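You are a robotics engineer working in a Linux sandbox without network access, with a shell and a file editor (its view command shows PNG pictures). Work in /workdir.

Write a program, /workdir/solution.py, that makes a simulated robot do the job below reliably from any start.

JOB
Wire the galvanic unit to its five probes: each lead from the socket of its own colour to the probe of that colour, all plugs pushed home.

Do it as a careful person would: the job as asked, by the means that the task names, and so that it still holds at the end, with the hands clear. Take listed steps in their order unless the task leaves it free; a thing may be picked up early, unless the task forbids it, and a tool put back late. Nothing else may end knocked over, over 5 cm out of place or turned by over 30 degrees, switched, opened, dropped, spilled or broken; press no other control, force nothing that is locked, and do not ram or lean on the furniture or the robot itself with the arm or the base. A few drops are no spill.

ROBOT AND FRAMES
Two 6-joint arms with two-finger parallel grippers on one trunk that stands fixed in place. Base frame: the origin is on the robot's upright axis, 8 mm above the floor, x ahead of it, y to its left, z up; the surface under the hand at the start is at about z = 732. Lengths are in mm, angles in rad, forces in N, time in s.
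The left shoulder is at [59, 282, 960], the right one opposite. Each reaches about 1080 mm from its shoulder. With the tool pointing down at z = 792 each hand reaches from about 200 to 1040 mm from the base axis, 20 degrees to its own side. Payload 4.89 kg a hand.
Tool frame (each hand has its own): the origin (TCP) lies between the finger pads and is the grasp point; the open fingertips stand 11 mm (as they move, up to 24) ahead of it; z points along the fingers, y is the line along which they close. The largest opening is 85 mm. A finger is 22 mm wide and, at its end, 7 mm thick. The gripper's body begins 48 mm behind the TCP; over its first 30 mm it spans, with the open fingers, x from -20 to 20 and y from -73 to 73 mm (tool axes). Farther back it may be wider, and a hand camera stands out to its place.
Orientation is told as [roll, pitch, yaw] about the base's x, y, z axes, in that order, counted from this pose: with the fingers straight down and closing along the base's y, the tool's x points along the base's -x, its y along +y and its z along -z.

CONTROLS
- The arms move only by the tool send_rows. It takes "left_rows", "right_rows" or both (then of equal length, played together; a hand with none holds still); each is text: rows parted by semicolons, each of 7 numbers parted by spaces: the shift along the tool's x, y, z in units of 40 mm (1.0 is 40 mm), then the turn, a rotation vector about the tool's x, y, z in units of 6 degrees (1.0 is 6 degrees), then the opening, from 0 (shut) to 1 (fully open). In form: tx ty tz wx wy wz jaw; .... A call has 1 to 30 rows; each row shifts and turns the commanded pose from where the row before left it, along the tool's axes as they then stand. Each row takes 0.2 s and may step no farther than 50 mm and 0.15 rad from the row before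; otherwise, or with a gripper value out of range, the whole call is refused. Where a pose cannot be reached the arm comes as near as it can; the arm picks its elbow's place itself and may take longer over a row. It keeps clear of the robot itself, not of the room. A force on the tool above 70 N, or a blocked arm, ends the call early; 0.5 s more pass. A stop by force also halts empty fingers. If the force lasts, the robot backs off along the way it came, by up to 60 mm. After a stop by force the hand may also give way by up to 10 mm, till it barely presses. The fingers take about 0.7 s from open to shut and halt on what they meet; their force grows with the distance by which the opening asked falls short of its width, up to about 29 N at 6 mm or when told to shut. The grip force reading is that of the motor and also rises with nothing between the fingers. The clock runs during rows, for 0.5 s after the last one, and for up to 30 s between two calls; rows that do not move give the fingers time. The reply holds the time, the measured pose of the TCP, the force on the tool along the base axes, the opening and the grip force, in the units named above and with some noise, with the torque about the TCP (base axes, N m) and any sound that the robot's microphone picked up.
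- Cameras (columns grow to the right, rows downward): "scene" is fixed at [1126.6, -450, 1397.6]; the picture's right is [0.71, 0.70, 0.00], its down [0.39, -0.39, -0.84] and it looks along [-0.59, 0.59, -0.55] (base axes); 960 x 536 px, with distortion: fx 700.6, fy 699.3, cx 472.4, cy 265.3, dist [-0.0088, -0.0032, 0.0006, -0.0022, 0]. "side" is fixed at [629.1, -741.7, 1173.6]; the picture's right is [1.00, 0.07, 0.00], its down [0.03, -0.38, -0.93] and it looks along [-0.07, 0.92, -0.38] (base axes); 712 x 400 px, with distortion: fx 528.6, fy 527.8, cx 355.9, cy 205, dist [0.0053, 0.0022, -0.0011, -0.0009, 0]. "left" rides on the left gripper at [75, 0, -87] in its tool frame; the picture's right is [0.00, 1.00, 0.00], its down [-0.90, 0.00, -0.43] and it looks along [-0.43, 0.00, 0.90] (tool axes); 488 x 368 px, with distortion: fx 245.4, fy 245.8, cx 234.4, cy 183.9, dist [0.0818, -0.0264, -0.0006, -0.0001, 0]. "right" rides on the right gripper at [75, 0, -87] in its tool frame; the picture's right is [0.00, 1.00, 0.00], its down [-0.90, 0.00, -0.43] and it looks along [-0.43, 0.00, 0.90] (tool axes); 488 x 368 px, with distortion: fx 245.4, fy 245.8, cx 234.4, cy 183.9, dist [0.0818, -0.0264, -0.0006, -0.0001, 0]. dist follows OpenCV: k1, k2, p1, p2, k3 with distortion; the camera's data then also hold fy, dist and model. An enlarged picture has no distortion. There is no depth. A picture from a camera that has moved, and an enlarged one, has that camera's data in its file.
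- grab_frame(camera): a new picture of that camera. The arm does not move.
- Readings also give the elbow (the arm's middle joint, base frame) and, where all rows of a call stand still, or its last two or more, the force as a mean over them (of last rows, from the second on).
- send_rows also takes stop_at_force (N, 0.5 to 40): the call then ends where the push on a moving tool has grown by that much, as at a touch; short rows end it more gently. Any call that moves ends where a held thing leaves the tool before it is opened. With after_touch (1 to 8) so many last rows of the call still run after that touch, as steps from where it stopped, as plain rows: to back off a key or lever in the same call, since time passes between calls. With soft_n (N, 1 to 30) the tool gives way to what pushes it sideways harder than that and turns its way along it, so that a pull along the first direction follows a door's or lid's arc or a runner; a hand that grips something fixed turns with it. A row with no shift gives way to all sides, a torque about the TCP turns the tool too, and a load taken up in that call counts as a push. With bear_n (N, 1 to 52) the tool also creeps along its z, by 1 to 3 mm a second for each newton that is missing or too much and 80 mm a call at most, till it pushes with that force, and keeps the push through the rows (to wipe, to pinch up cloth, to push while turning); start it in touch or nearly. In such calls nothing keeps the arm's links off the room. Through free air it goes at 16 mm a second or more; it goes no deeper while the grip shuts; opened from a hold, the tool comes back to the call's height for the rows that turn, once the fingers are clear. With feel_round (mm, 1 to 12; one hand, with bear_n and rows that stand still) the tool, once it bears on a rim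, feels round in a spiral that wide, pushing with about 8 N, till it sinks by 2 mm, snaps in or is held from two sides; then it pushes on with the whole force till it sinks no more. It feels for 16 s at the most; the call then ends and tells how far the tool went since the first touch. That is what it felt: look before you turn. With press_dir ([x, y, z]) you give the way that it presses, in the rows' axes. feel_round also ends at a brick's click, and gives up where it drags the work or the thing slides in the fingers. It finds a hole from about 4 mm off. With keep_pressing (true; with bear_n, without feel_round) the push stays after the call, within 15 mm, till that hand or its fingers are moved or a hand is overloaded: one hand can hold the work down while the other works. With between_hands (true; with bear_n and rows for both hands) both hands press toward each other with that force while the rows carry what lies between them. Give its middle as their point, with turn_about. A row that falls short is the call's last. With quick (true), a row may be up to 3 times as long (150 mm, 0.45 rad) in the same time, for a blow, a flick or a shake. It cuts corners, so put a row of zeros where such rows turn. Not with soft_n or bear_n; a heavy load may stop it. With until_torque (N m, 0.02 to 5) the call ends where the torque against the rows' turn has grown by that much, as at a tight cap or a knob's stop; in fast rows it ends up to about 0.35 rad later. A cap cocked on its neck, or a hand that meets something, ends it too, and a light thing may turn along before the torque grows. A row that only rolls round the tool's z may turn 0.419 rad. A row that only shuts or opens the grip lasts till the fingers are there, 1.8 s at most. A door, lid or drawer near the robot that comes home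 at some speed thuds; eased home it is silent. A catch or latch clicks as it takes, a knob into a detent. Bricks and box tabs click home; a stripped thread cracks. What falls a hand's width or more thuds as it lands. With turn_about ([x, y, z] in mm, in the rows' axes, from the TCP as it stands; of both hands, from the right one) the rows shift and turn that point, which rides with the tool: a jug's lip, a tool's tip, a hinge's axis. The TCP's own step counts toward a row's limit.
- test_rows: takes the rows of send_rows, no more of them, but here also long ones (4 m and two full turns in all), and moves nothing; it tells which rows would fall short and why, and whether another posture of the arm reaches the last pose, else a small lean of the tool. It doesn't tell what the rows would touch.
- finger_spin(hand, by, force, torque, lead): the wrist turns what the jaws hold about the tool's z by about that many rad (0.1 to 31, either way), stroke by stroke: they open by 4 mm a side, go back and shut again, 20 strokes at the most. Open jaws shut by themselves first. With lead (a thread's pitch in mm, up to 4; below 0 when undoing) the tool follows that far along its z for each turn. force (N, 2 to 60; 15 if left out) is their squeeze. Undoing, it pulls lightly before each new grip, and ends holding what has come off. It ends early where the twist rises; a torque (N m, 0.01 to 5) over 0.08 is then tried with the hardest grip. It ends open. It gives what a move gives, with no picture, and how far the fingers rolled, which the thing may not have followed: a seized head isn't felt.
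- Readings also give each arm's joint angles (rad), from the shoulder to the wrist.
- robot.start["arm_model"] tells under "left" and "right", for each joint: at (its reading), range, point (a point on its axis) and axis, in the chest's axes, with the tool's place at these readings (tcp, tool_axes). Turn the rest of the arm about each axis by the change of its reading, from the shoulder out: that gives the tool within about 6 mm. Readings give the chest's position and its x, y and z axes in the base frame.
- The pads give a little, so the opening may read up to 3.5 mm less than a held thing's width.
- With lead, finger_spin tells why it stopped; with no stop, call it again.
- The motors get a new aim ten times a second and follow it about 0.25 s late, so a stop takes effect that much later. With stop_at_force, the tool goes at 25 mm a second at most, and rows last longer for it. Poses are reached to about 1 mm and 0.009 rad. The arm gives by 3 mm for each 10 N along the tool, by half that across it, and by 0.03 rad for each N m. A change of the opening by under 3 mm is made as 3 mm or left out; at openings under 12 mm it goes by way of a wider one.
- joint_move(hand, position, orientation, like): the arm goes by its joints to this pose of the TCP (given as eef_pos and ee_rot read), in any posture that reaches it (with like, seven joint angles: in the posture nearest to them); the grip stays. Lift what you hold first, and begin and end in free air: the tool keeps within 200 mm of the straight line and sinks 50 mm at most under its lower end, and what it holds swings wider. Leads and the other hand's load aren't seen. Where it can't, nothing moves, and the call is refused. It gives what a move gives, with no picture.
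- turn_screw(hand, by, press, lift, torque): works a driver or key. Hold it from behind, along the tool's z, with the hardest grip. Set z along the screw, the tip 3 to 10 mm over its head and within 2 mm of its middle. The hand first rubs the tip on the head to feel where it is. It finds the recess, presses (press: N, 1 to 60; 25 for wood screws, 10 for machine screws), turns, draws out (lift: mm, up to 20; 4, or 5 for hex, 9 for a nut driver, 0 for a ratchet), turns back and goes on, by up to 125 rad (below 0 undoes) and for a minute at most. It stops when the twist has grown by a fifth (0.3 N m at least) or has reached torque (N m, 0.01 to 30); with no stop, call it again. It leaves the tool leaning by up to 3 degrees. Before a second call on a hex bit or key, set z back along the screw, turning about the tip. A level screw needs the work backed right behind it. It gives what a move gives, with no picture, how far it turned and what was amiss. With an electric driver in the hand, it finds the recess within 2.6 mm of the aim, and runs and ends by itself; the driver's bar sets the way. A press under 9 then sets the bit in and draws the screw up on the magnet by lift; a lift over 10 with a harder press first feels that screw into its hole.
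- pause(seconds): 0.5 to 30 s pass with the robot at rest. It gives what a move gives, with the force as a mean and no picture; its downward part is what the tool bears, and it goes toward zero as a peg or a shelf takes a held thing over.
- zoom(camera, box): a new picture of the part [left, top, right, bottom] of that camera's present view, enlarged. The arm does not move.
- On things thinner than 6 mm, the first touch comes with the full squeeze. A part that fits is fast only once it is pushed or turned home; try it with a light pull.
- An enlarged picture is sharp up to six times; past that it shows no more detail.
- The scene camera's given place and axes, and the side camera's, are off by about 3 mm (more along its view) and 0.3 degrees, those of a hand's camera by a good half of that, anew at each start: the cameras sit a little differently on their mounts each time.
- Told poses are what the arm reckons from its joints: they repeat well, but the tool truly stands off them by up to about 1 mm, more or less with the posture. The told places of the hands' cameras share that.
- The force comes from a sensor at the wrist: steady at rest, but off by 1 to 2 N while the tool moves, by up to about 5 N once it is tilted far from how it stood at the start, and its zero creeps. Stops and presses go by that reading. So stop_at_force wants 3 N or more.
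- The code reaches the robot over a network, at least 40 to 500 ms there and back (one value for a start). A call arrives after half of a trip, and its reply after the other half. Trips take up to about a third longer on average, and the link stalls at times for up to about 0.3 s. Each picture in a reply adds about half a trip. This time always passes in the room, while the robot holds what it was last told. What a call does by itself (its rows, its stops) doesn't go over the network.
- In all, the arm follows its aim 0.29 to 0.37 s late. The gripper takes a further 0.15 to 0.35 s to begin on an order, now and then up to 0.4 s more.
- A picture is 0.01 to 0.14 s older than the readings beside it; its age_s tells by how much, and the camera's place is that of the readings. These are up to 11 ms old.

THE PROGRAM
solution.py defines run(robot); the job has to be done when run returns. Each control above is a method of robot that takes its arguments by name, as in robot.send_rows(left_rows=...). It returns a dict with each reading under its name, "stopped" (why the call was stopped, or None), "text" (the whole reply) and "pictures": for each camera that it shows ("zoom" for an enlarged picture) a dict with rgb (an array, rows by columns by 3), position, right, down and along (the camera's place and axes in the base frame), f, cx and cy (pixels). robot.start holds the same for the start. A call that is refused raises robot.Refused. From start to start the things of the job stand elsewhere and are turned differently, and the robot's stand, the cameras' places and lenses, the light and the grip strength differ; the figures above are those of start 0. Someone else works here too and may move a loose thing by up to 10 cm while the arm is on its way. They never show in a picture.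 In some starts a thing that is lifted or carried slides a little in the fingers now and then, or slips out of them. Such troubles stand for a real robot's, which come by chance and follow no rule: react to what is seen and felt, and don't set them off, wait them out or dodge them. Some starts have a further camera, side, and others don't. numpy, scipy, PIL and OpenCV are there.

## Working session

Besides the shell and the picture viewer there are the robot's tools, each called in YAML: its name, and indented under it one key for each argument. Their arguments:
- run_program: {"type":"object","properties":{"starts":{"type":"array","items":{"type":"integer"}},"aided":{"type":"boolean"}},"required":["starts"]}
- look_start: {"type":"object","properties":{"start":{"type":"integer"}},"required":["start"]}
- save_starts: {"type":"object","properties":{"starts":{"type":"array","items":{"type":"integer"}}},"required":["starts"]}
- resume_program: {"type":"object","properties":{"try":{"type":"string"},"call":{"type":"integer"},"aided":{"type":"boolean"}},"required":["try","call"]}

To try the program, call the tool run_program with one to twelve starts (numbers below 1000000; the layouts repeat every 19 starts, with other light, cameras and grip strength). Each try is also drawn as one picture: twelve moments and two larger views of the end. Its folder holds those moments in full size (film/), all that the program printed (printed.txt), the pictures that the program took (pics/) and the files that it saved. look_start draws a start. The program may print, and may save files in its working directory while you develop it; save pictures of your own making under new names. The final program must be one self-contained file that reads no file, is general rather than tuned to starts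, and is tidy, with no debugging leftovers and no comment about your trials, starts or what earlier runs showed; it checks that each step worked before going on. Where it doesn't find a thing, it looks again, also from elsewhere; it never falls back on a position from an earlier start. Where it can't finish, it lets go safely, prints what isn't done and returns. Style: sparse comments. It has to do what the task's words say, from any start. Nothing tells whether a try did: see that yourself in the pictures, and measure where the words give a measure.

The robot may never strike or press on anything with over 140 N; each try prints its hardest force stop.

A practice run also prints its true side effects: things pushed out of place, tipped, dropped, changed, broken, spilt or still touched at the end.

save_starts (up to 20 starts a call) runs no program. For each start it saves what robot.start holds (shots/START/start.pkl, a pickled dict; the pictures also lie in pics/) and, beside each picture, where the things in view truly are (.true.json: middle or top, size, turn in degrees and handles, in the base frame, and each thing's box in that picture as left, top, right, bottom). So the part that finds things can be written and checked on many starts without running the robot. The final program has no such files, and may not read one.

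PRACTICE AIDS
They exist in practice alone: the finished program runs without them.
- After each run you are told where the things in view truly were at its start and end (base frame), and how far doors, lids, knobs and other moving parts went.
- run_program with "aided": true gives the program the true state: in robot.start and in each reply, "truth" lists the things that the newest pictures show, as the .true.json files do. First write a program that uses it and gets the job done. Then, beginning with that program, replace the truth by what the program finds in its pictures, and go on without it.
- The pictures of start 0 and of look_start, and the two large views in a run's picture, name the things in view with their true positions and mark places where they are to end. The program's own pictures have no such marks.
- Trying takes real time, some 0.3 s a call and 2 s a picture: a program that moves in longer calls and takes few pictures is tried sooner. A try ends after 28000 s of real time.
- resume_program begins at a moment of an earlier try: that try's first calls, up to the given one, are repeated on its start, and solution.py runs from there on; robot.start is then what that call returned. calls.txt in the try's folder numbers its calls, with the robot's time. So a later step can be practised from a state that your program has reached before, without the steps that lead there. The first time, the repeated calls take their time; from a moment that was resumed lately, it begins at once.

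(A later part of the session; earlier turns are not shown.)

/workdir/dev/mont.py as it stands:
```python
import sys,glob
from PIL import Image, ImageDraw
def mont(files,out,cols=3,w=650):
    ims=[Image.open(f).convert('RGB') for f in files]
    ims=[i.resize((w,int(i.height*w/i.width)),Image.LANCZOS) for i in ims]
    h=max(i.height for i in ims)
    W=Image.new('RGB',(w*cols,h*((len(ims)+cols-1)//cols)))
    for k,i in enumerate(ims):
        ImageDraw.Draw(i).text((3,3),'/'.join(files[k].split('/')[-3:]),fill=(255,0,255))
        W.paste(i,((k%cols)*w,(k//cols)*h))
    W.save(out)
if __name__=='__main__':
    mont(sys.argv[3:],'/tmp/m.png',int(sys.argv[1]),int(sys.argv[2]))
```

run_program:
  starts: [111,112,113,114,115,116,117,118,122,123,125,126]

```text
start 111: the program ran to its end; ended at 1037 s after 560 calls; force stops 0; side effects: none; picture: runs/021_start111/film.png
truly, at the start (base frame, mm): yellow lead middle [892.0, -29.0, 751.0]; yellow plug middle [740.0, -220.0, 755.0], turned -39.0 degrees; yellow plug middle [1045.0, 161.0, 755.0], turned 142.0 degrees; black lead middle [817.0, -71.0, 751.0]; black plug middle [665.0, -262.0, 755.0], turned 164.0 degrees; black plug middle [970.0, 119.0, 755.0], turned -45.0 degrees; red lead middle [841.0, 12.0, 751.0]; red plug middle [690.0, -180.0, 755.0], turned 142.0 degrees; red plug middle [995.0, 201.0, 755.0], turned -39.0 degrees; blue lead middle [765.0, -29.0, 751.0]; blue plug middle [613.0, -220.0, 755.0], turned -39.0 degrees; blue plug middle [918.0, 161.0, 755.0], turned 142.0 degrees; green lead middle [789.0, 54.0, 751.0]; green plug middle [638.0, -138.0, 755.0], turned 164.0 degrees; green plug middle [943.0, 243.0, 755.0], turned -45.0 degrees; probe holder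 middle [769.0, 211.0, 776.0], turned 51.0 degrees
truly, at the end (base frame, mm): yellow lead middle [780.0, 12.0, 784.0]; yellow plug middle [605.0, -99.0, 789.0], turned -129.0 degrees; yellow plug middle [849.0, 206.0, 789.0], turned -131.0 degrees; black lead middle [850.0, 15.0, 766.0]; black plug middle [691.0, 8.0, 789.0], turned 51.0 degrees; black plug middle [821.0, 171.0, 788.0], turned 52.0 degrees; red lead middle [753.0, -56.0, 765.0]; red plug middle [576.0, -135.0, 789.0], turned -142.0 degrees; red plug middle [792.0, 135.0, 789.0], turned 50.0 degrees; blue lead middle [833.0, 48.0, 765.0]; blue plug middle [662.0, -28.0, 789.0], turned 54.0 degrees; blue plug middle [878.0, 242.0, 789.0], turned 42.0 degrees; green lead middle [803.0, -16.0, 767.0]; green plug middle [633.0, -64.0, 789.0], turned -130.0 degrees; green plug middle [763.0, 99.0, 789.0], turned 51.0 degrees; galvanic unit middle [583.0, -23.0, 800.0], turned 51.0 degrees
the lead slipped out of the fingers
All plugs are home.

start 112: the program ran to its end; ended at 861 s after 435 calls; force stops 0; side effects: none; picture: runs/021_start112/film.png
truly, at the start (base frame, mm): yellow lead middle [853.0, 90.0, 760.0]; yellow plug middle [709.0, -106.0, 764.0], turned -37.0 degrees; yellow plug middle [999.0, 286.0, 764.0], turned 144.0 degrees; black lead middle [779.0, 46.0, 760.0]; black plug middle [635.0, -151.0, 764.0], turned 167.0 degrees; black plug middle [926.0, 241.0, 764.0], turned -43.0 degrees; red lead middle [800.0, 129.0, 760.0]; red plug middle [657.0, -68.0, 764.0], turned 144.0 degrees; red plug middle [948.0, 324.0, 764.0], turned -37.0 degrees; blue lead middle [726.0, 85.0, 760.0]; blue plug middle [581.0, -112.0, 764.0], turned -37.0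 degrees; blue plug middle [872.0, 281.0, 764.0], turned 144.0 degrees; green lead middle [747.0, 169.0, 760.0]; green plug middle [603.0, -28.0, 764.0], turned 167.0 degrees; green plug middle [894.0, 364.0, 764.0], turned -43.0 degrees; probe holder middle [721.0, 325.0, 785.0], turned 53.0 degrees
truly, at the end (base frame, mm): yellow lead middle [741.0, 125.0, 787.0]; yellow plug middle [569.0, 9.0, 798.0], turned -136.0 degrees; yellow plug middle [802.0, 324.0, 797.0], turned 52.0 degrees; black lead middle [807.0, 128.0, 776.0]; black plug middle [651.0, 120.0, 797.0], turned 54.0 degrees; black plug middle [774.0, 287.0, 797.0], turned 53.0 degrees; red lead middle [716.0, 58.0, 774.0]; red plug middle [541.0, -28.0, 797.0], turned 58.0 degrees; red plug middle [747.0, 250.0, 797.0], turned 52.0 degrees; blue lead middle [792.0, 165.0, 773.0]; blue plug middle [623.0, 83.0, 797.0], turned 55.0 degrees; blue plug middle [829.0, 361.0, 797.0], turned 48.0 degrees; green lead middle [764.0, 99.0, 774.0]; green plug middle [596.0, 46.0, 797.0], turned -152.0 degrees; green plug middle [720.0, 213.0, 797.0], turned 53.0 degrees; galvanic unit middle [544.0, 84.0, 809.0], turned 54.0 degrees
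All plugs are home.

start 113: the program ran to its end; ended at 705 s after 423 calls; force stops 0; side effects: none; picture: runs/021_start113/film.png
truly, at the start (base frame, mm): yellow lead middle [832.0, 50.0, 747.0]; yellow plug middle [671.0, -133.0, 750.0], turned -42.0 degrees; yellow plug middle [994.0, 233.0, 750.0], turned 139.0 degrees; black lead middle [755.0, 12.0, 747.0]; black plug middle [594.0, -172.0, 750.0], turned 162.0 degrees; black plug middle [917.0, 194.0, 750.0], turned -48.0 degrees; red lead middle [783.0, 94.0, 747.0]; red plug middle [623.0, -91.0, 750.0], turned 139.0 degrees; red plug middle [946.0, 275.0, 750.0], turned -42.0 degrees; blue lead middle [705.0, 56.0, 747.0]; blue plug middle [544.0, -127.0, 750.0], turned -42.0 degrees; blue plug middle [867.0, 238.0, 750.0], turned 139.0 degrees; green lead middle [733.0, 138.0, 747.0]; green plug middle [573.0, -46.0, 750.0], turned 162.0 degrees; green plug middle [896.0, 319.0, 750.0], turned -48.0 degrees; galvanic unit middle [523.0, 70.0, 796.0], turned 49.0 degrees
truly, at the end (base frame, mm): yellow lead middle [722.0, 95.0, 774.0]; yellow plug middle [541.0, -7.0, 784.0], turned -132.0 degrees; yellow plug middle [801.0, 287.0, 784.0], turned 48.0 degrees; black lead middle [789.0, 92.0, 763.0]; black plug middle [633.0, 97.0, 784.0], turned 49.0 degrees; black plug middle [770.0, 253.0, 784.0], turned 48.0 degrees; red lead middle [692.0, 30.0, 760.0]; red plug middle [511.0, -41.0, 784.0], turned -169.0 degrees; red plug middle [740.0, 218.0, 784.0], turned 47.0 degrees; blue lead middle [777.0, 130.0, 760.0]; blue plug middle [602.0, 62.0, 784.0], turned 51.0 degrees; blue plug middle [831.0, 322.0, 784.0], turned 46.0 degrees; green lead middle [743.0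, 67.0, 761.0]; green plug middle [572.0, 28.0, 784.0], turned -133.0 degrees; green plug middle [709.0, 184.0, 784.0], turned 48.0 degrees; galvanic unit middle [523.0, 70.0, 796.0], turned 49.0 degrees
All plugs are home.

start 114: the program ran to its end; ended at 704 s after 440 calls; force stops 0; side effects: none; picture: runs/021_start114/film.png
truly, at the start (base frame, mm): yellow lead middle [799.0, -3.0, 754.0]; yellow plug middle [624.0, -173.0, 758.0], turned -47.0 degrees; yellow plug middle [976.0, 166.0, 758.0], turned 134.0 degrees; black lead middle [719.0, -35.0, 754.0]; black plug middle [544.0, -205.0, 758.0], turned 157.0 degrees; black plug middle [896.0, 133.0, 758.0], turned -53.0 degrees; red lead middle [754.0, 44.0, 754.0]; red plug middle [580.0, -126.0, 758.0], turned 135.0 degrees; red plug middle [931.0, 212.0, 758.0], turned -47.0 degrees; blue lead middle [673.0, 13.0, 754.0]; blue plug middle [498.0, -157.0, 758.0], turned -47.0 degrees; blue plug middle [849.0, 182.0, 758.0], turned 134.0 degrees; green lead middle [708.0, 92.0, 754.0]; green plug middle [533.0, -78.0, 758.0], turned 157.0 degrees; green plug middle [885.0, 260.0, 758.0], turned -53.0 degrees; probe holder middle [708.0, 251.0, 779.0], turned 44.0 degrees
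truly, at the end (base frame, mm): yellow lead middle [694.0, 50.0, 782.0]; yellow plug middle [505.0, -36.0, 792.0], turned 46.0 degrees; yellow plug middle [787.0, 236.0, 792.0], turned 43.0 degrees; black lead middle [760.0, 42.0, 770.0]; black plug middle [604.0, 60.0, 792.0], turned 45.0 degrees; black plug middle [754.0, 204.0, 792.0], turned 43.0 degrees; red lead middle [658.0, -13.0, 768.0]; red plug middle [472.0, -68.0, 792.0], turned 46.0 degrees; red plug middle [721.0, 172.0, 792.0], turned 43.0 degrees; blue lead middle [751.0, 81.0, 768.0]; blue plug middle [571.0, 28.0, 792.0], turned 45.0 degrees; blue plug middle [820.0, 268.0, 792.0], turned 42.0 degrees; green lead middle [712.0, 21.0, 769.0]; green plug middle [538.0, -4.0, 792.0], turned -138.0 degrees; green plug middle [688.0, 140.0, 792.0], turned 43.0 degrees; galvanic unit middle [493.0, 42.0, 803.0], turned 44.0 degrees
All plugs are home.

start 115: the program ran to its end; ended at 728 s after 441 calls; force stops 0; side effects: none; picture: runs/021_start115/film.png
truly, at the start (base frame, mm): yellow lead middle [822.0, -38.0, 763.0]; yellow plug middle [652.0, -213.0, 766.0], turned -45.0 degrees; yellow plug middle [993.0, 136.0, 766.0], turned 136.0 degrees; black lead middle [743.0, -72.0, 763.0]; black plug middle [573.0, -248.0, 766.0], turned 159.0 degrees; black plug middle [914.0, 101.0, 766.0], turned -51.0 degrees; red lead middle [775.0, 8.0, 763.0]; red plug middle [606.0, -168.0, 766.0], turned 136.0 degrees; red plug middle [947.0, 181.0, 766.0], turned -45.0 degrees; blue lead middle [695.0, -26.0, 763.0]; blue plug middle [525.0, -201.0, 766.0], turned -45.0 degrees; blue plug middle [866.0, 148.0, 766.0], turned 136.0 degrees; green lead middle [728.0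, 54.0, 763.0]; green plug middle [558.0, -121.0, 766.0], turned 159.0 degrees; green plug middle [900.0, 227.0, 766.0], turned -51.0 degrees; galvanic unit middle [514.0, -3.0, 812.0], turned 46.0 degrees
truly, at the end (base frame, mm): yellow lead middle [715.0, 12.0, 790.0]; yellow plug middle [528.0, -80.0, 800.0], turned -136.0 degrees; yellow plug middle [802.0, 200.0, 800.0], turned 44.0 degrees; black lead middle [781.0, 6.0, 779.0]; black plug middle [625.0, 19.0, 800.0], turned 46.0 degrees; black plug middle [770.0, 167.0, 800.0], turned 44.0 degrees; red lead middle [681.0, -52.0, 777.0]; red plug middle [496.0, -113.0, 800.0], turned 51.0 degrees; red plug middle [738.0, 135.0, 800.0], turned 45.0 degrees; blue lead middle [771.0, 44.0, 776.0]; blue plug middle [593.0, -14.0, 800.0], turned 47.0 degrees; blue plug middle [835.0, 233.0, 800.0], turned 44.0 degrees; green lead middle [734.0, -17.0, 777.0]; green plug middle [561.0, -47.0, 800.0], turned -136.0 degrees; green plug middle [706.0, 102.0, 800.0], turned 45.0 degrees; galvanic unit middle [514.0, -2.0, 812.0], turned 46.0 degrees
All plugs are home.

start 116: the program ran to its end; ended at 141 s after 97 calls; force stops 0; side effects: none; picture: runs/021_start116/film.png
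truly, at the start (base frame, mm): yellow lead middle [833.0, -20.0, 761.0]; yellow plug middle [670.0, -202.0, 765.0], turned -43.0 degrees; yellow plug middle [996.0, 161.0, 765.0], turned 139.0 degrees; black lead middle [755.0, -58.0, 761.0]; black plug middle [593.0, -240.0, 765.0], turned 161.0 degrees; black plug middle [919.0, 123.0, 765.0], turned -49.0 degrees; red lead middle [784.0, 24.0, 761.0]; red plug middle [623.0, -160.0, 765.0], turned 139.0 degrees; red plug middle [948.0, 204.0, 765.0], turned -43.0 degrees; blue lead middle [706.0, -14.0, 761.0]; blue plug middle [543.0, -196.0, 765.0], turned -43.0 degrees; blue plug middle [869.0, 167.0, 765.0], turned 139.0 degrees; green lead middle [735.0, 68.0, 761.0]; green plug middle [573.0, -115.0, 765.0], turned 161.0 degrees; green plug middle [899.0, 248.0, 765.0], turned -49.0 degrees; galvanic unit middle [524.0, 2.0, 810.0], turned 48.0 degrees
truly, at the end (base frame, mm): yellow lead middle [833.0, -20.0, 761.0]; yellow plug middle [670.0, -202.0, 765.0], turned -43.0 degrees; yellow plug middle [996.0, 161.0, 765.0], turned 139.0 degrees; black lead middle [755.0, -58.0, 761.0]; black plug middle [593.0, -240.0, 765.0], turned 161.0 degrees; black plug middle [919.0, 123.0, 765.0], turned -49.0 degrees; red lead middle [784.0, 24.0, 761.0]; red plug middle [623.0, -160.0, 765.0], turned 139.0 degrees; red plug middle [948.0, 204.0, 765.0], turned -43.0 degrees; blue lead middle [706.0, -14.0, 761.0]; blue plug middle [543.0, -196.0, 765.0], turned -43.0 degrees; blue plug middle [869.0, 167.0, 765.0], turned 139.0 degrees; green lead middle [735.0, 68.0, 761.0]; green plug middle [573.0, -115.0, 765.0], turned 161.0 degrees; green plug middle [899.0, 248.0, 765.0], turned -49.0 degrees; galvanic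 unit middle [524.0, 2.0, 810.0], turned 48.0 degrees
the unit sockets were not found
the unit sockets were not found
Not done: red plug at the unit, red plug at the probe, yellow plug at the unit, yellow plug at the probe, green plug at the unit, green plug at the probe, blue plug at the unit, blue plug at the probe, black plug at the unit, black plug at the probe

start 117: the program ran to its end; ended at 876 s after 474 calls; force stops 0; side effects: none; picture: runs/021_start117/film.png
truly, at the start (base frame, mm): yellow lead middle [844.0, -53.0, 752.0]; yellow plug middle [673.0, -227.0, 756.0], turned -45.0 degrees; yellow plug middle [1016.0, 120.0, 756.0], turned 136.0 degrees; black lead middle [764.0, -87.0, 752.0]; black plug middle [594.0, -261.0, 756.0], turned 158.0 degrees; black plug middle [937.0, 86.0, 756.0], turned -51.0 degrees; red lead middle [797.0, -7.0, 752.0]; red plug middle [627.0, -182.0, 756.0], turned 136.0 degrees; red plug middle [970.0, 165.0, 756.0], turned -45.0 degrees; blue lead middle [717.0, -40.0, 752.0]; blue plug middle [546.0, -214.0, 756.0], turned -45.0 degrees; blue plug middle [889.0, 133.0, 756.0], turned 136.0 degrees; green lead middle [750.0, 40.0, 752.0]; green plug middle [579.0, -135.0, 756.0], turned 158.0 degrees; green plug middle [922.0, 212.0, 756.0], turned -51.0 degrees; galvanic unit middle [536.0, -16.0, 802.0], turned 45.0 degrees
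truly, at the end (base frame, mm): yellow lead middle [735.0, -1.0, 782.0]; yellow plug middle [550.0, -93.0, 790.0], turned -136.0 degrees; yellow plug middle [825.0, 186.0, 790.0], turned 45.0 degrees; black lead middle [806.0, -5.0, 766.0]; black plug middle [647.0, 5.0, 790.0], turned 48.0 degrees; black plug middle [793.0, 153.0, 790.0], turned 39.0 degrees; red lead middle [702.0, -66.0, 766.0]; red plug middle [518.0, -126.0, 790.0], turned 53.0 degrees; red plug middle [761.0, 120.0, 790.0], turned 44.0 degrees; blue lead middle [793.0, 30.0, 766.0]; blue plug middle [615.0, -28.0, 790.0], turned 47.0 degrees; blue plug middle [858.0, 218.0, 790.0], turned 43.0 degrees; green lead middle [756.0, -31.0, 768.0]; green plug middle [582.0, -61.0, 790.0], turned -136.0 degrees; green plug middle [728.0, 88.0, 790.0], turned 45.0 degrees; galvanic unit middle [536.0, -15.0, 802.0], turned 45.0 degrees
All plugs are home.

start 118: the program ran to its end; ended at 943 s after 463 calls; force stops 0; side effects: none; picture: runs/021_start118/film.png
truly, at the start (base frame, mm): yellow lead middle [803.0, 57.0, 761.0]; yellow plug middle [631.0, -116.0, 765.0], turned -46.0 degrees; yellow plug middle [976.0, 230.0, 765.0], turned 136.0 degrees; black lead middle [723.0, 24.0, 761.0]; black plug middle [551.0, -150.0, 765.0], turned 158.0 degrees; black plug middle [896.0, 196.0, 765.0], turned -52.0 degrees; red lead middle [756.0, 104.0, 761.0]; red plug middle [585.0, -70.0, 765.0], turned 136.0 degrees; red plug middle [930.0, 275.0, 765.0], turned -46.0 degrees; blue lead middle [676.0, 71.0, 761.0]; blue plug middle [504.0, -102.0, 765.0], turned -46.0 degrees; blue plug middle [849.0, 243.0, 765.0], turned 136.0 degrees; green lead middle [709.0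, 151.0, 761.0]; green plug middle [538.0, -23.0, 765.0], turned 158.0 degrees; green plug middle [883.0, 322.0, 765.0], turned -52.0 degrees; probe holder middle [706.0, 309.0, 786.0], turned 45.0 degrees
truly, at the end (base frame, mm): yellow lead middle [696.0, 110.0, 789.0]; yellow plug middle [509.0, 19.0, 799.0], turned 55.0 degrees; yellow plug middle [784.0, 298.0, 799.0], turned 45.0 degrees; black lead middle [763.0, 103.0, 777.0]; black plug middle [606.0, 117.0, 799.0], turned 46.0 degrees; black plug middle [753.0, 265.0, 799.0], turned 45.0 degrees; red lead middle [662.0, 47.0, 775.0]; red plug middle [476.0, -14.0, 799.0], turned 48.0 degrees; red plug middle [720.0, 232.0, 799.0], turned 45.0 degrees; blue lead middle [752.0, 142.0, 775.0]; blue plug middle [574.0, 84.0, 799.0], turned 47.0 degrees; blue plug middle [817.0, 330.0, 799.0], turned 43.0 degrees; green lead middle [715.0, 80.0, 776.0]; green plug middle [541.0, 51.0, 799.0], turned -138.0 degrees; green plug middle [688.0, 199.0, 799.0], turned 45.0 degrees; galvanic unit middle [496.0, 97.0, 810.0], turned 45.0 degrees
All plugs are home.

start 122: the program ran to its end; ended at 761 s after 462 calls; force stops 0; side effects: none; picture: runs/021_start122/film.png
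truly, at the start (base frame, mm): yellow lead middle [879.0, 4.0, 757.0]; yellow plug middle [701.0, -163.0, 761.0], turned -48.0 degrees; yellow plug middle [1058.0, 169.0, 761.0], turned 134.0 degrees; black lead middle [798.0, -27.0, 757.0]; black plug middle [621.0, -194.0, 761.0], turned 156.0 degrees; black plug middle [978.0, 138.0, 761.0], turned -54.0 degrees; red lead middle [834.0, 52.0, 757.0]; red plug middle [657.0, -116.0, 761.0], turned 134.0 degrees; red plug middle [1015.0, 216.0, 761.0], turned -48.0 degrees; blue lead middle [753.0, 22.0, 757.0]; blue plug middle [575.0, -145.0, 761.0], turned -48.0 degrees; blue plug middle [932.0, 187.0, 761.0], turned 134.0 degrees; green lead middle [789.0, 100.0, 757.0]; green plug middle [612.0, -67.0, 761.0], turned 156.0 degrees; green plug middle [969.0, 265.0, 761.0], turned -54.0 degrees; galvanic unit middle [573.0, 54.0, 806.0], turned 43.0 degrees
truly, at the end (base frame, mm): yellow lead middle [776.0, 61.0, 786.0]; yellow plug middle [584.0, -24.0, 795.0], turned -139.0 degrees; yellow plug middle [871.0, 242.0, 795.0], turned 38.0 degrees; black lead middle [839.0, 96.0, 783.0]; black plug middle [685.0, 70.0, 795.0], turned 43.0 degrees; black plug middle [838.0, 211.0, 795.0], turned 43.0 degrees; red lead middle [737.0, -4.0, 771.0]; red plug middle [550.0, -56.0, 795.0], turned 48.0 degrees; red plug middle [804.0, 180.0, 795.0], turned 42.0 degrees; blue lead middle [831.0, 89.0, 770.0]; blue plug middle [652.0, 38.0, 795.0], turned 47.0 degrees; blue plug middle [905.0, 274.0, 795.0], turned 33.0 degrees; green lead middle [793.0, 29.0, 772.0]; green plug middle [618.0, 7.0, 795.0], turned -139.0 degrees; green plug middle [770.0, 149.0, 795.0], turned 42.0 degrees; galvanic unit middle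 [574.0, 54.0, 806.0], turned 43.0 degrees
All plugs are home.

start 123: the program ran to its end; ended at 792 s after 508 calls; force stops 0; side effects: none; picture: runs/021_start123/film.png
truly, at the start (base frame, mm): yellow lead middle [860.0, -30.0, 756.0]; yellow plug middle [677.0, -192.0, 760.0], turned -49.0 degrees; yellow plug middle [1043.0, 131.0, 760.0], turned 132.0 degrees; black lead middle [778.0, -58.0, 756.0]; black plug middle [596.0, -220.0, 760.0], turned 154.0 degrees; black plug middle [962.0, 102.0, 760.0], turned -55.0 degrees; red lead middle [816.0, 20.0, 756.0]; red plug middle [635.0, -143.0, 760.0], turned 132.0 degrees; red plug middle [1001.0, 179.0, 760.0], turned -49.0 degrees; blue lead middle [734.0, -8.0, 757.0]; blue plug middle [552.0, -170.0, 760.0], turned -49.0 degrees; blue plug middle [918.0, 153.0, 760.0], turned 132.0 degrees; green lead middle [772.0, 69.0, 756.0]; green plug middle [590.0, -93.0, 760.0], turned 154.0 degrees; green plug middle [956.0, 229.0, 760.0], turned -55.0 degrees; galvanic unit middle [555.0, 28.0, 806.0], turned 41.0 degrees
truly, at the end (base frame, mm): yellow lead middle [755.0, 29.0, 787.0]; yellow plug middle [564.0, -50.0, 794.0], turned -139.0 degrees; yellow plug middle [858.0, 209.0, 795.0], turned 44.0 degrees; black lead middle [823.0, 18.0, 772.0]; black plug middle [667.0, 41.0, 794.0], turned 42.0 degrees; black plug middle [823.0, 179.0, 794.0], turned 41.0 degrees; red lead middle [718.0, -34.0, 774.0]; red plug middle [530.0, -80.0, 794.0], turned -145.0 degrees; red plug middle [789.0, 149.0, 794.0], turned 40.0 degrees; blue lead middle [819.0, 57.0, 774.0]; blue plug middle [633.0, 11.0, 794.0], turned 49.0 degrees; blue plug middle [892.0, 240.0, 794.0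], turned 39.0 degrees; green lead middle [766.0, -20.0, 767.0]; green plug middle [598.0, -20.0, 794.0], turned -140.0 degrees; green plug middle [754.0, 118.0, 794.0], turned 41.0 degrees; galvanic unit middle [556.0, 29.0, 806.0], turned 41.0 degrees
the blue plug does not lie free on the tray
All plugs are home.

start 125: the program ran to its end; ended at 816 s after 438 calls; force stops 0; side effects: none; picture: runs/021_start125/film.png
truly, at the start (base frame, mm): yellow lead middle [791.0, -37.0, 751.0]; yellow plug middle [611.0, -201.0, 755.0], turned -49.0 degrees; yellow plug middle [973.0, 125.0, 755.0], turned 133.0 degrees; black lead middle [710.0, -67.0, 751.0]; black plug middle [530.0, -231.0, 755.0], turned 155.0 degrees; black plug middle [892.0, 96.0, 755.0], turned -55.0 degrees; red lead middle [747.0, 11.0, 751.0]; red plug middle [568.0, -154.0, 755.0], turned 133.0 degrees; red plug middle [930.0, 173.0, 755.0], turned -49.0 degrees; blue lead middle [666.0, -18.0, 751.0]; blue plug middle [485.0, -182.0, 755.0], turned -49.0 degrees; blue plug middle [847.0, 145.0, 755.0], turned 133.0 degrees; green lead middle [703.0, 60.0, 751.0]; green plug middle [523.0, -104.0, 755.0], turned 155.0 degrees; green plug middle [885.0, 223.0, 755.0], turned -55.0 degrees; galvanic unit middle [486.0, 17.0, 800.0], turned 42.0 degrees
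truly, at the end (base frame, mm): yellow lead middle [689.0, 19.0, 778.0]; yellow plug middle [496.0, -61.0, 789.0], turned 72.0 degrees; yellow plug middle [787.0, 202.0, 789.0], turned 41.0 degrees; black lead middle [754.0, 9.0, 767.0]; black plug middle [598.0, 31.0, 789.0], turned 43.0 degrees; black plug middle [753.0, 171.0, 789.0], turned 39.0 degrees; red lead middle [650.0, -43.0, 765.0]; red plug middle [462.0, -92.0, 789.0], turned 45.0 degrees; red plug middle [719.0, 140.0, 789.0], turned 41.0 degrees; blue lead middle [746.0, 48.0, 765.0]; blue plug middle [564.0, 1.0, 789.0], turned 43.0 degrees; blue plug middle [821.0, 233.0, 789.0], turned 39.0 degrees; green lead middle [706.0, -10.0, 765.0]; green plug middle [530.0, -30.0, 789.0], turned 121.0 degrees; green plug middle [685.0, 110.0, 789.0], turned 42.0 degrees; galvanic unit middle [487.0, 18.0, 800.0], turned 42.0 degrees
All plugs are home.

start 126: the program ran to its end; ended at 898 s after 540 calls; force stops 0; side effects: none; picture: runs/021_start126/film.png
truly, at the start (base frame, mm): yellow lead middle [807.0, 162.0, 747.0]; yellow plug middle [994.0, 5.0, 751.0], turned 49.0 degrees; yellow plug middle [621.0, 319.0, 751.0], turned -129.0 degrees; black lead middle [847.0, 85.0, 747.0]; black plug middle [1035.0, -71.0, 751.0], turned -107.0 degrees; black plug middle [661.0, 243.0, 751.0], turned 43.0 degrees; red lead middle [765.0, 112.0, 747.0]; red plug middle [953.0, -44.0, 751.0], turned -129.0 degrees; red plug middle [580.0, 270.0, 751.0], turned 49.0 degrees; blue lead middle [805.0, 35.0, 747.0]; blue plug middle [992.0, -122.0, 751.0], turned 49.0 degrees; blue plug middle [618.0, 192.0, 751.0], turned -129.0 degrees; green lead middle [722.0, 61.0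, 747.0]; green plug middle [910.0, -95.0, 751.0], turned -107.0 degrees; green plug middle [537.0, 219.0, 751.0], turned 43.0 degrees; galvanic unit middle [795.0, -148.0, 797.0], turned 140.0 degrees
truly, at the end (base frame, mm): yellow lead middle [768.0, 52.0, 777.0]; yellow plug middle [872.0, -129.0, 785.0], turned 141.0 degrees; yellow plug middle [572.0, 123.0, 785.0], turned 140.0 degrees; black lead middle [767.0, 117.0, 761.0]; black plug middle [767.0, -40.0, 785.0], turned 141.0 degrees; black plug middle [608.0, 94.0, 785.0], turned 129.0 degrees; red lead middle [832.0, 21.0, 761.0]; red plug middle [907.0, -158.0, 785.0], turned -42.0 degrees; red plug middle [643.0, 64.0, 785.0], turned 139.0 degrees; blue lead middle [729.0, 104.0, 760.0]; blue plug middle [802.0, -70.0, 785.0], turned 141.0 degrees; blue plug middle [537.0, 153.0, 785.0], turned 132.0 degrees; green lead middle [791.0, 73.0, 762.0]; green plug middle [837.0, -99.0, 785.0], turned 142.0 degrees; green plug middle [678.0, 35.0, 785.0], turned 140.0 degrees; probe holder middle [565.0, 43.0, 772.0], turned 140.0 degrees
the right hand was stopped on its way
the black plug is not where it was seen
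All plugs are home.
```

```bash
cd /workdir; python3 dev/summ.py runs/021_start*; cut -c1-200 runs/021_start116/log.txt | head -30; ls runs/021_start116/pics/*.png | head -30
```

```text
021_start111  |20 greUr F21/no B F22 |113 grePl F14 |195 bluPl F13 |274 bluUr <d028 t5 s0.36 [ 1.5  1.9 -0.9] dip-3> t1 F21/no B F21 |392 redUr F19/no B F18 |484 redPl F14 |556 blaPl t10 <d049 t10 s0.37 [ 0.9  1.0 -3.2] dip-3> t6 TEXT(left stopped in row 7 (left hand): the held thing ) !!lead slipped out of the fingers TEXT(right stopped in row 1 (left hand): the held thing) |629 blaPl F18/no B F19 |722 blaUr F12 |792 yelUr F9 |864 yelPl fetch left back 14 tilt 30 by [-26.4 60.6 0.0] 0.00 |905 yelPl t10 <d082 t10 s0.27 [ 1.1  0.7 -3.0] dip7> t17 <d085 t17 s0.33 [-0.5  0.1 -4.3] dip-1> F21/no B F26 SEAT -0.0 0.0 0.1 -0.1 -0.1 SEAT 0.2 0.2 0.2 0.2 0.1
021_start112  |25 greUr F13 |100 grePl F13 |186 bluPl F16 |270 bluUr F18 |348 redUr F16 |427 redPl F19/no B F19 |520 blaPl F17 |603 blaUr F9 |677 yelUr F13 |752 yelPl F18 SEAT 0.3 0.3 0.3 0.1 0.1 SEAT -0.3 -0.1 -0.1 0.0 0.0
021_start113  |24 greUr F11 |89 grePl F15 |160 bluPl F10 |228 bluUr F13 |290 redUr F14 |355 redPl F18 |421 blaPl F18 |490 blaUr F18 |555 yelUr F15 |619 yelPl F11 SEAT 0.1 0.2 0.2 0.2 0.2 SEAT 0.3 0.1 0.2 0.3 0.0
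021_start114  |16 greUr F15 |80 grePl F17 |149 bluPl F14 |212 bluUr F15 |272 redUr F18 |337 redPl F9 |402 blaPl F19/no B F22 |483 blaUr F18 |547 yelUr F20/no B F18 |624 yelPl F8 SEAT 0.5 0.5 0.6 0.6 0.4 SEAT -0.1 0.1 0.4 0.3 0.4
021_start115  |16 greUr F15 |81 grePl F12 |153 bluPl F14 |221 bluUr F11 |285 redUr F15 |355 redPl F12 |416 blaPl F19/no B F20 |500 blaUr F10 |562 yelUr F21/no B F18 |642 yelPl t10 F14 SEAT 0.0 0.0 0.1 0.1 0.1 SEAT 0.4 0.2 0.4 0.3 0.4
021_start116  !!unit sockets were not found !!unit sockets were not found
021_start117  |20 greUr F16 |97 grePl F19/no B F20 |195 bluPl F14 |270 bluUr F10 |339 redUr F15 |417 redPl F14 |486 blaPl t10 F19/no B F24 |581 blaUr F13 |660 yelUr F9 |729 yelPl fetch left back 14 tilt 30 by [ 1.7 42.4 0.0] 0.00 |767 yelPl F22/no B F26 SEAT 0.2 0.2 0.3 0.2 0.2 SEAT 0.4 0.2 0.4 0.1 0.4
021_start118  |30 greUr F13 |108 grePl F20/no B F18 |212 bluPl F19/no B F22 |317 bluUr F11 |393 redUr F13 |472 redPl F20/no B F18 |564 blaPl F20/no B F30 |669 blaUr F12 |748 yelUr F15 |832 yelPl F12 SEAT 0.2 0.1 0.2 0.2 0.2 SEAT 0.1 0.1 -0.3 0.1 0.1
021_start122  |16 greUr F11 |81 grePl <d016 t5 s0.34 [-2.0  0.1  4.8] dip-0> F17 |157 bluPl <d022 t5 s0.33 [-2.0  0.1  5.0] dip-0> F8 |223 bluUr F11 |288 redUr F12 |351 redPl <d040 t5 s0.34 [-1.6  0.1  3.9] dip0> F8 |412 blaPl <d047 t5 s0.35 [-1.2 -0.0  3.6] dip-0> F18 |482 blaUr F10 |546 yelUr F21/no B F22 |629 yelPl fetch left back 14 tilt 40 by [-41.2 44.0 -0.0] 0.00 |663 yelPl t10 <d069 t10 s0.36 [-1.3 -0.1  3.7] dip0> F19/no B TEXT(left left hand out of reach, approached as far as ) F17 SEAT 0.0 0.1 0.1 0.1 0.1 SEAT -0.1 0.2 0.2 0.2 0.2
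021_start123  MOVED-probe[-3.6, -10.0] |16 greUr F13 |76 grePl MOVED-probe[-3.5, -9.9] <d016 t5 s0.22 [ 0.5  3.6 -2.0] dip0> F15 |151 bluPl <d022 t5 s0.31 [-0.5  3.6 -1.8] dip-0> F11 |215 bluUr !!blue plug does not lie free on the tray |228 bluUr crowd12 fetch right back 14 tilt 0 by [78.8 6.1 -0.0] 0.00 |256 bluUr F17 |316 redUr F15 |381 redPl <d047 t5 s0.23 [ 0.1  3.6 -2.1] dip1> F13 |442 blaPl <d053 t5 s0.37 [ 1.7  3.6 -3.0] dip1> F17 |507 blaUr F22/no B F19 |583 yelUr F22/no B F22 |667 yelPl fetch left back 14 tilt 40 by [-37.6 43.8 0.0] 0.00 |699 yelPl t10 F19/no B F23 SEAT 0.3 0.4 0.3 0.3 0.3 SEAT 0.4 0.2 0.4 0.2 0.3
021_start125  |20 greUr F14 |94 grePl F16 |173 bluPl F19/no B F26 |269 bluUr F11 |340 redUr F9 |406 redPl <d040 t5 s0.28 [ 1.1 -2.0 -3.8] dip-3> F15 |476 blaPl <d046 t5 s0.30 [ 1.6 -1.9 -4.6] dip-2> F18 |553 blaUr F15 |627 yelUr F20/no B F22 |719 yelPl F11 SEAT 0.3 0.3 0.3 0.3 0.3 SEAT -0.4 0.1 0.2 -0.1 0.1
021_start126  |28 greUr fetch right back 14 tilt 10 by [ 34.8 -15.0 -0.0] 0.00 |60 greUr crowd24 <d016 t5 s0.35 [1.7 0.0 6.4] dip-1> F14 |121 grePl F16 |189 bluPl F19/no B F22 |267 bluUr <d034 t5 s0.37 [0.2 0.2 4.4] dip-1> F10 |330 redUr t10 <d040 t10 s0.41 [-0.0  0.2  3.9] dip0> F12 |400 redPl F16 |470 blaPl F20/no B F20 |555 blaUr fetch right back 14 tilt 30 by [231.4 82.3 -0.0] 0.00 TEXT(right stopped in row 11 (right hand): the held thi) !!right hand was stopped on its way |585 blaUr edges0.45 !!black plug is not where it was seen |605 blaUr F20/no B TEXT(right right hand out of reach, approached as far a) F32 |701 yelUr fetch left back 14 tilt 30 by [ 30.9 114.6 -0.0] 0.00 |744 yelUr <d079 t5 s0.38 [ 0.6 -0.1  3.7] dip-0> F17 |814 yelPl F18 SEAT 0.3 0.3 0.3 0.3 0.3 SEAT 0.6 0.6 0.7 0.6 0.7
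   5.0   - l 10 [786.9 175.5 948.3] err [-0.3  0.0 -0.1] F [-0.1  1.0 -0.1] w 85.20 
   5.0 d001 fix probe [765.5 188.4 758.6] 48.15 sup 4.15 4.45 moved None eye [  2.9  25.4 293.4]
  10.7   - r 9 [ 719.6 -185.0 1007.9] err [-0.3  0.3  0.0] F [0.4 0.0 0.0] w 85.20 
  16.0   - r 15 [ 605.9  -44.6 1007.9] err [-0.1  0.0 -0.2] F [ 0.2 -0.9  0.0] w 85.20 
  20.9   - l 12 [ 933.0  363.7 1007.9] err [0.9 0.5 0.3] F [-0.4  0.1  0.4] w 85.20 
  25.0   - r 10 [ 446.4 -316.5 1088.6] err [-0.5 -0.0 -0.2] F [ 0.3  0.3 -0.4] w 85.20 
  30.2   - l 18 [ 538.9   -0.0 1007.9] err [ 0.7 -0.4 -0.1] F [0.8 0.5 0.1] w 85.20 
  34.1   - l 9 [ 538.9  280.0 1007.9] err [0.3 0.0 0.0] F [ 0.6 -0.2 -0.4] w 85.20 
  38.4   - r 11 [ 538.9 -280.0 1007.9] err [-0.1  0.5 -0.1] F [-0.3 -0.3  0.1] w 85.20 
  42.4   - l 9 [ 538.9  540.0 1007.9] err [0.5 0.3 0.1] F [ 0.0 -0.3 -0.3] w 85.20 
  46.3   - r 9 [ 538.9 -540.0 1007.9] err [-0.2 -0.3 -0.4] F [ 0.3  0.1 -0.3] w 85.20 
  51.6   - l 16 [ 783.7   19.5 1007.9] err [-0.3 -0.2  0.1] F [ 0.3  0.2 -0.1] w 85.20 
  55.5   - l 9 [ 788.9  280.0 1007.9] err [-0.2 -0.2 -0.4] F [ 1.1 -0.6 -0.1] w 85.20 
  59.8   - r 11 [ 788.9 -280.0 1007.9] err [-0.5 -0.1  0.6] F [-0.1 -0.2  0.2] w 85.20 
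  63.8   - l 9 [ 788.9  540.0 1007.9] err [ 0.3  0.5 -0.9] F [ 0.3 -0.1  0.0] w 85.20 
  67.8   - r 9 [ 788.9 -540.0 1007.9] err [-0.2 -0.7  0.0] F [0.0 0.4 0.0] w 85.20 
  67.8 TROUBLE the unit sockets were not found
  74.1   - r 11 [ 719.7 -185.0 1007.9] err [ 0.1  0.0 -0.1] F [0.8 0.1 0.5] w 85.20 
  79.3   - r 15 [ 605.9  -44.6 1007.9] err [-0.2  0.2 -0.1] F [-0.3 -0.6 -0.7] w 85.20 
  85.1   - l 18 [ 933.0  363.7 1007.9] err [ 0.5 -0.8 -0.4] F [-0.7  0.5  0.5] w 85.20 
  89.3   - r 10 [ 446.4 -316.5 1088.6] err [ 0.8 -0.3  0.1] F [ 0.4 -0.1  0.0] w 85.20 
  94.4   - l 18 [ 538.9   -0.0 1007.9] err [-0.1  0.2 -1.0] F [ 1.0  0.1 -0.4] w 85.20 
  98.5   - l 9 [ 538.9  280.0 1007.9] err [-0.1 -0.4  0.0] F [ 0.5 -0.6  0.1] w 85.20 
 102.9   - r 11 [ 538.9 -280.0 1007.9] err [-0.2 -0.4  0.0] F [-0.3 -0.1  0.3] w 85.20 
 106.7   - l 9 [ 538.9  540.0 1007.9] err [0.4 0.3 0.7] F [ 0.7 -0.1 -0.9] w 85.20 
 110.7   - r 9 [ 538.9 -540.0 1007.9] err [ 1.0 -0.7 -0.1] F [ 0.2  0.3 -0.2] w 85.20 
 116.0   - l 16 [ 783.7   19.5 1007.9] err [-1.1 -0.6 -0.7] F [ 0.1 -0.2 -0.1] w 85.20 
 119.9   - l 9 [ 788.9  280.0 1007.9] err [-0.8  0.1 -0.6] F [ 1.3 -0.1 -0.4] w 85.20 
 124.3   - r 11 [ 788.9 -280.0 1007.9] err [-0.0  0.4 -0.2] F [-0.4  0.0 -0.5] w 85.20 
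 128.2   - l 9 [ 788.9  540.0 1007.9] err [-0.4  0.0  0.3] F [ 0.6 -0.4 -0.1] w 85.20 
runs/021_start116/pics/000_left.png
runs/021_start116/pics/000_right.png
runs/021_start116/pics/000_scene.png
runs/021_start116/pics/000_side.png
runs/021_start116/pics/001_scene.png
runs/021_start116/pics/002_side.png
runs/021_start116/pics/005_left.png
runs/021_start116/pics/007_scene.png
runs/021_start116/pics/008_side.png
runs/021_start116/pics/011_right.png
runs/021_start116/pics/015_right.png
runs/021_start116/pics/019_left.png
runs/021_start116/pics/026_left.png
runs/021_start116/pics/029_left.png
runs/021_start116/pics/033_right.png
runs/021_start116/pics/036_left.png
runs/021_start116/pics/040_right.png
runs/021_start116/pics/044_left.png
runs/021_start116/pics/047_left.png
runs/021_start116/pics/051_right.png
runs/021_start116/pics/054_left.png
runs/021_start116/pics/058_right.png
runs/021_start116/pics/059_scene.png
runs/021_start116/pics/060_scene.png
runs/021_start116/pics/061_side.png
runs/021_start116/pics/064_right.png
runs/021_start116/pics/068_right.png
runs/021_start116/pics/073_left.png
runs/021_start116/pics/079_left.png
runs/021_start116/pics/082_left.png
```

```bash
cd /workdir; P=runs/021_start116/pics; python3 dev/mont.py 3 600 $P/007_scene.png $P/008_side.png $P/011_right.png $P/015_right.png $P/026_left.png $P/005_left.png
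```

```text
(no output)
```

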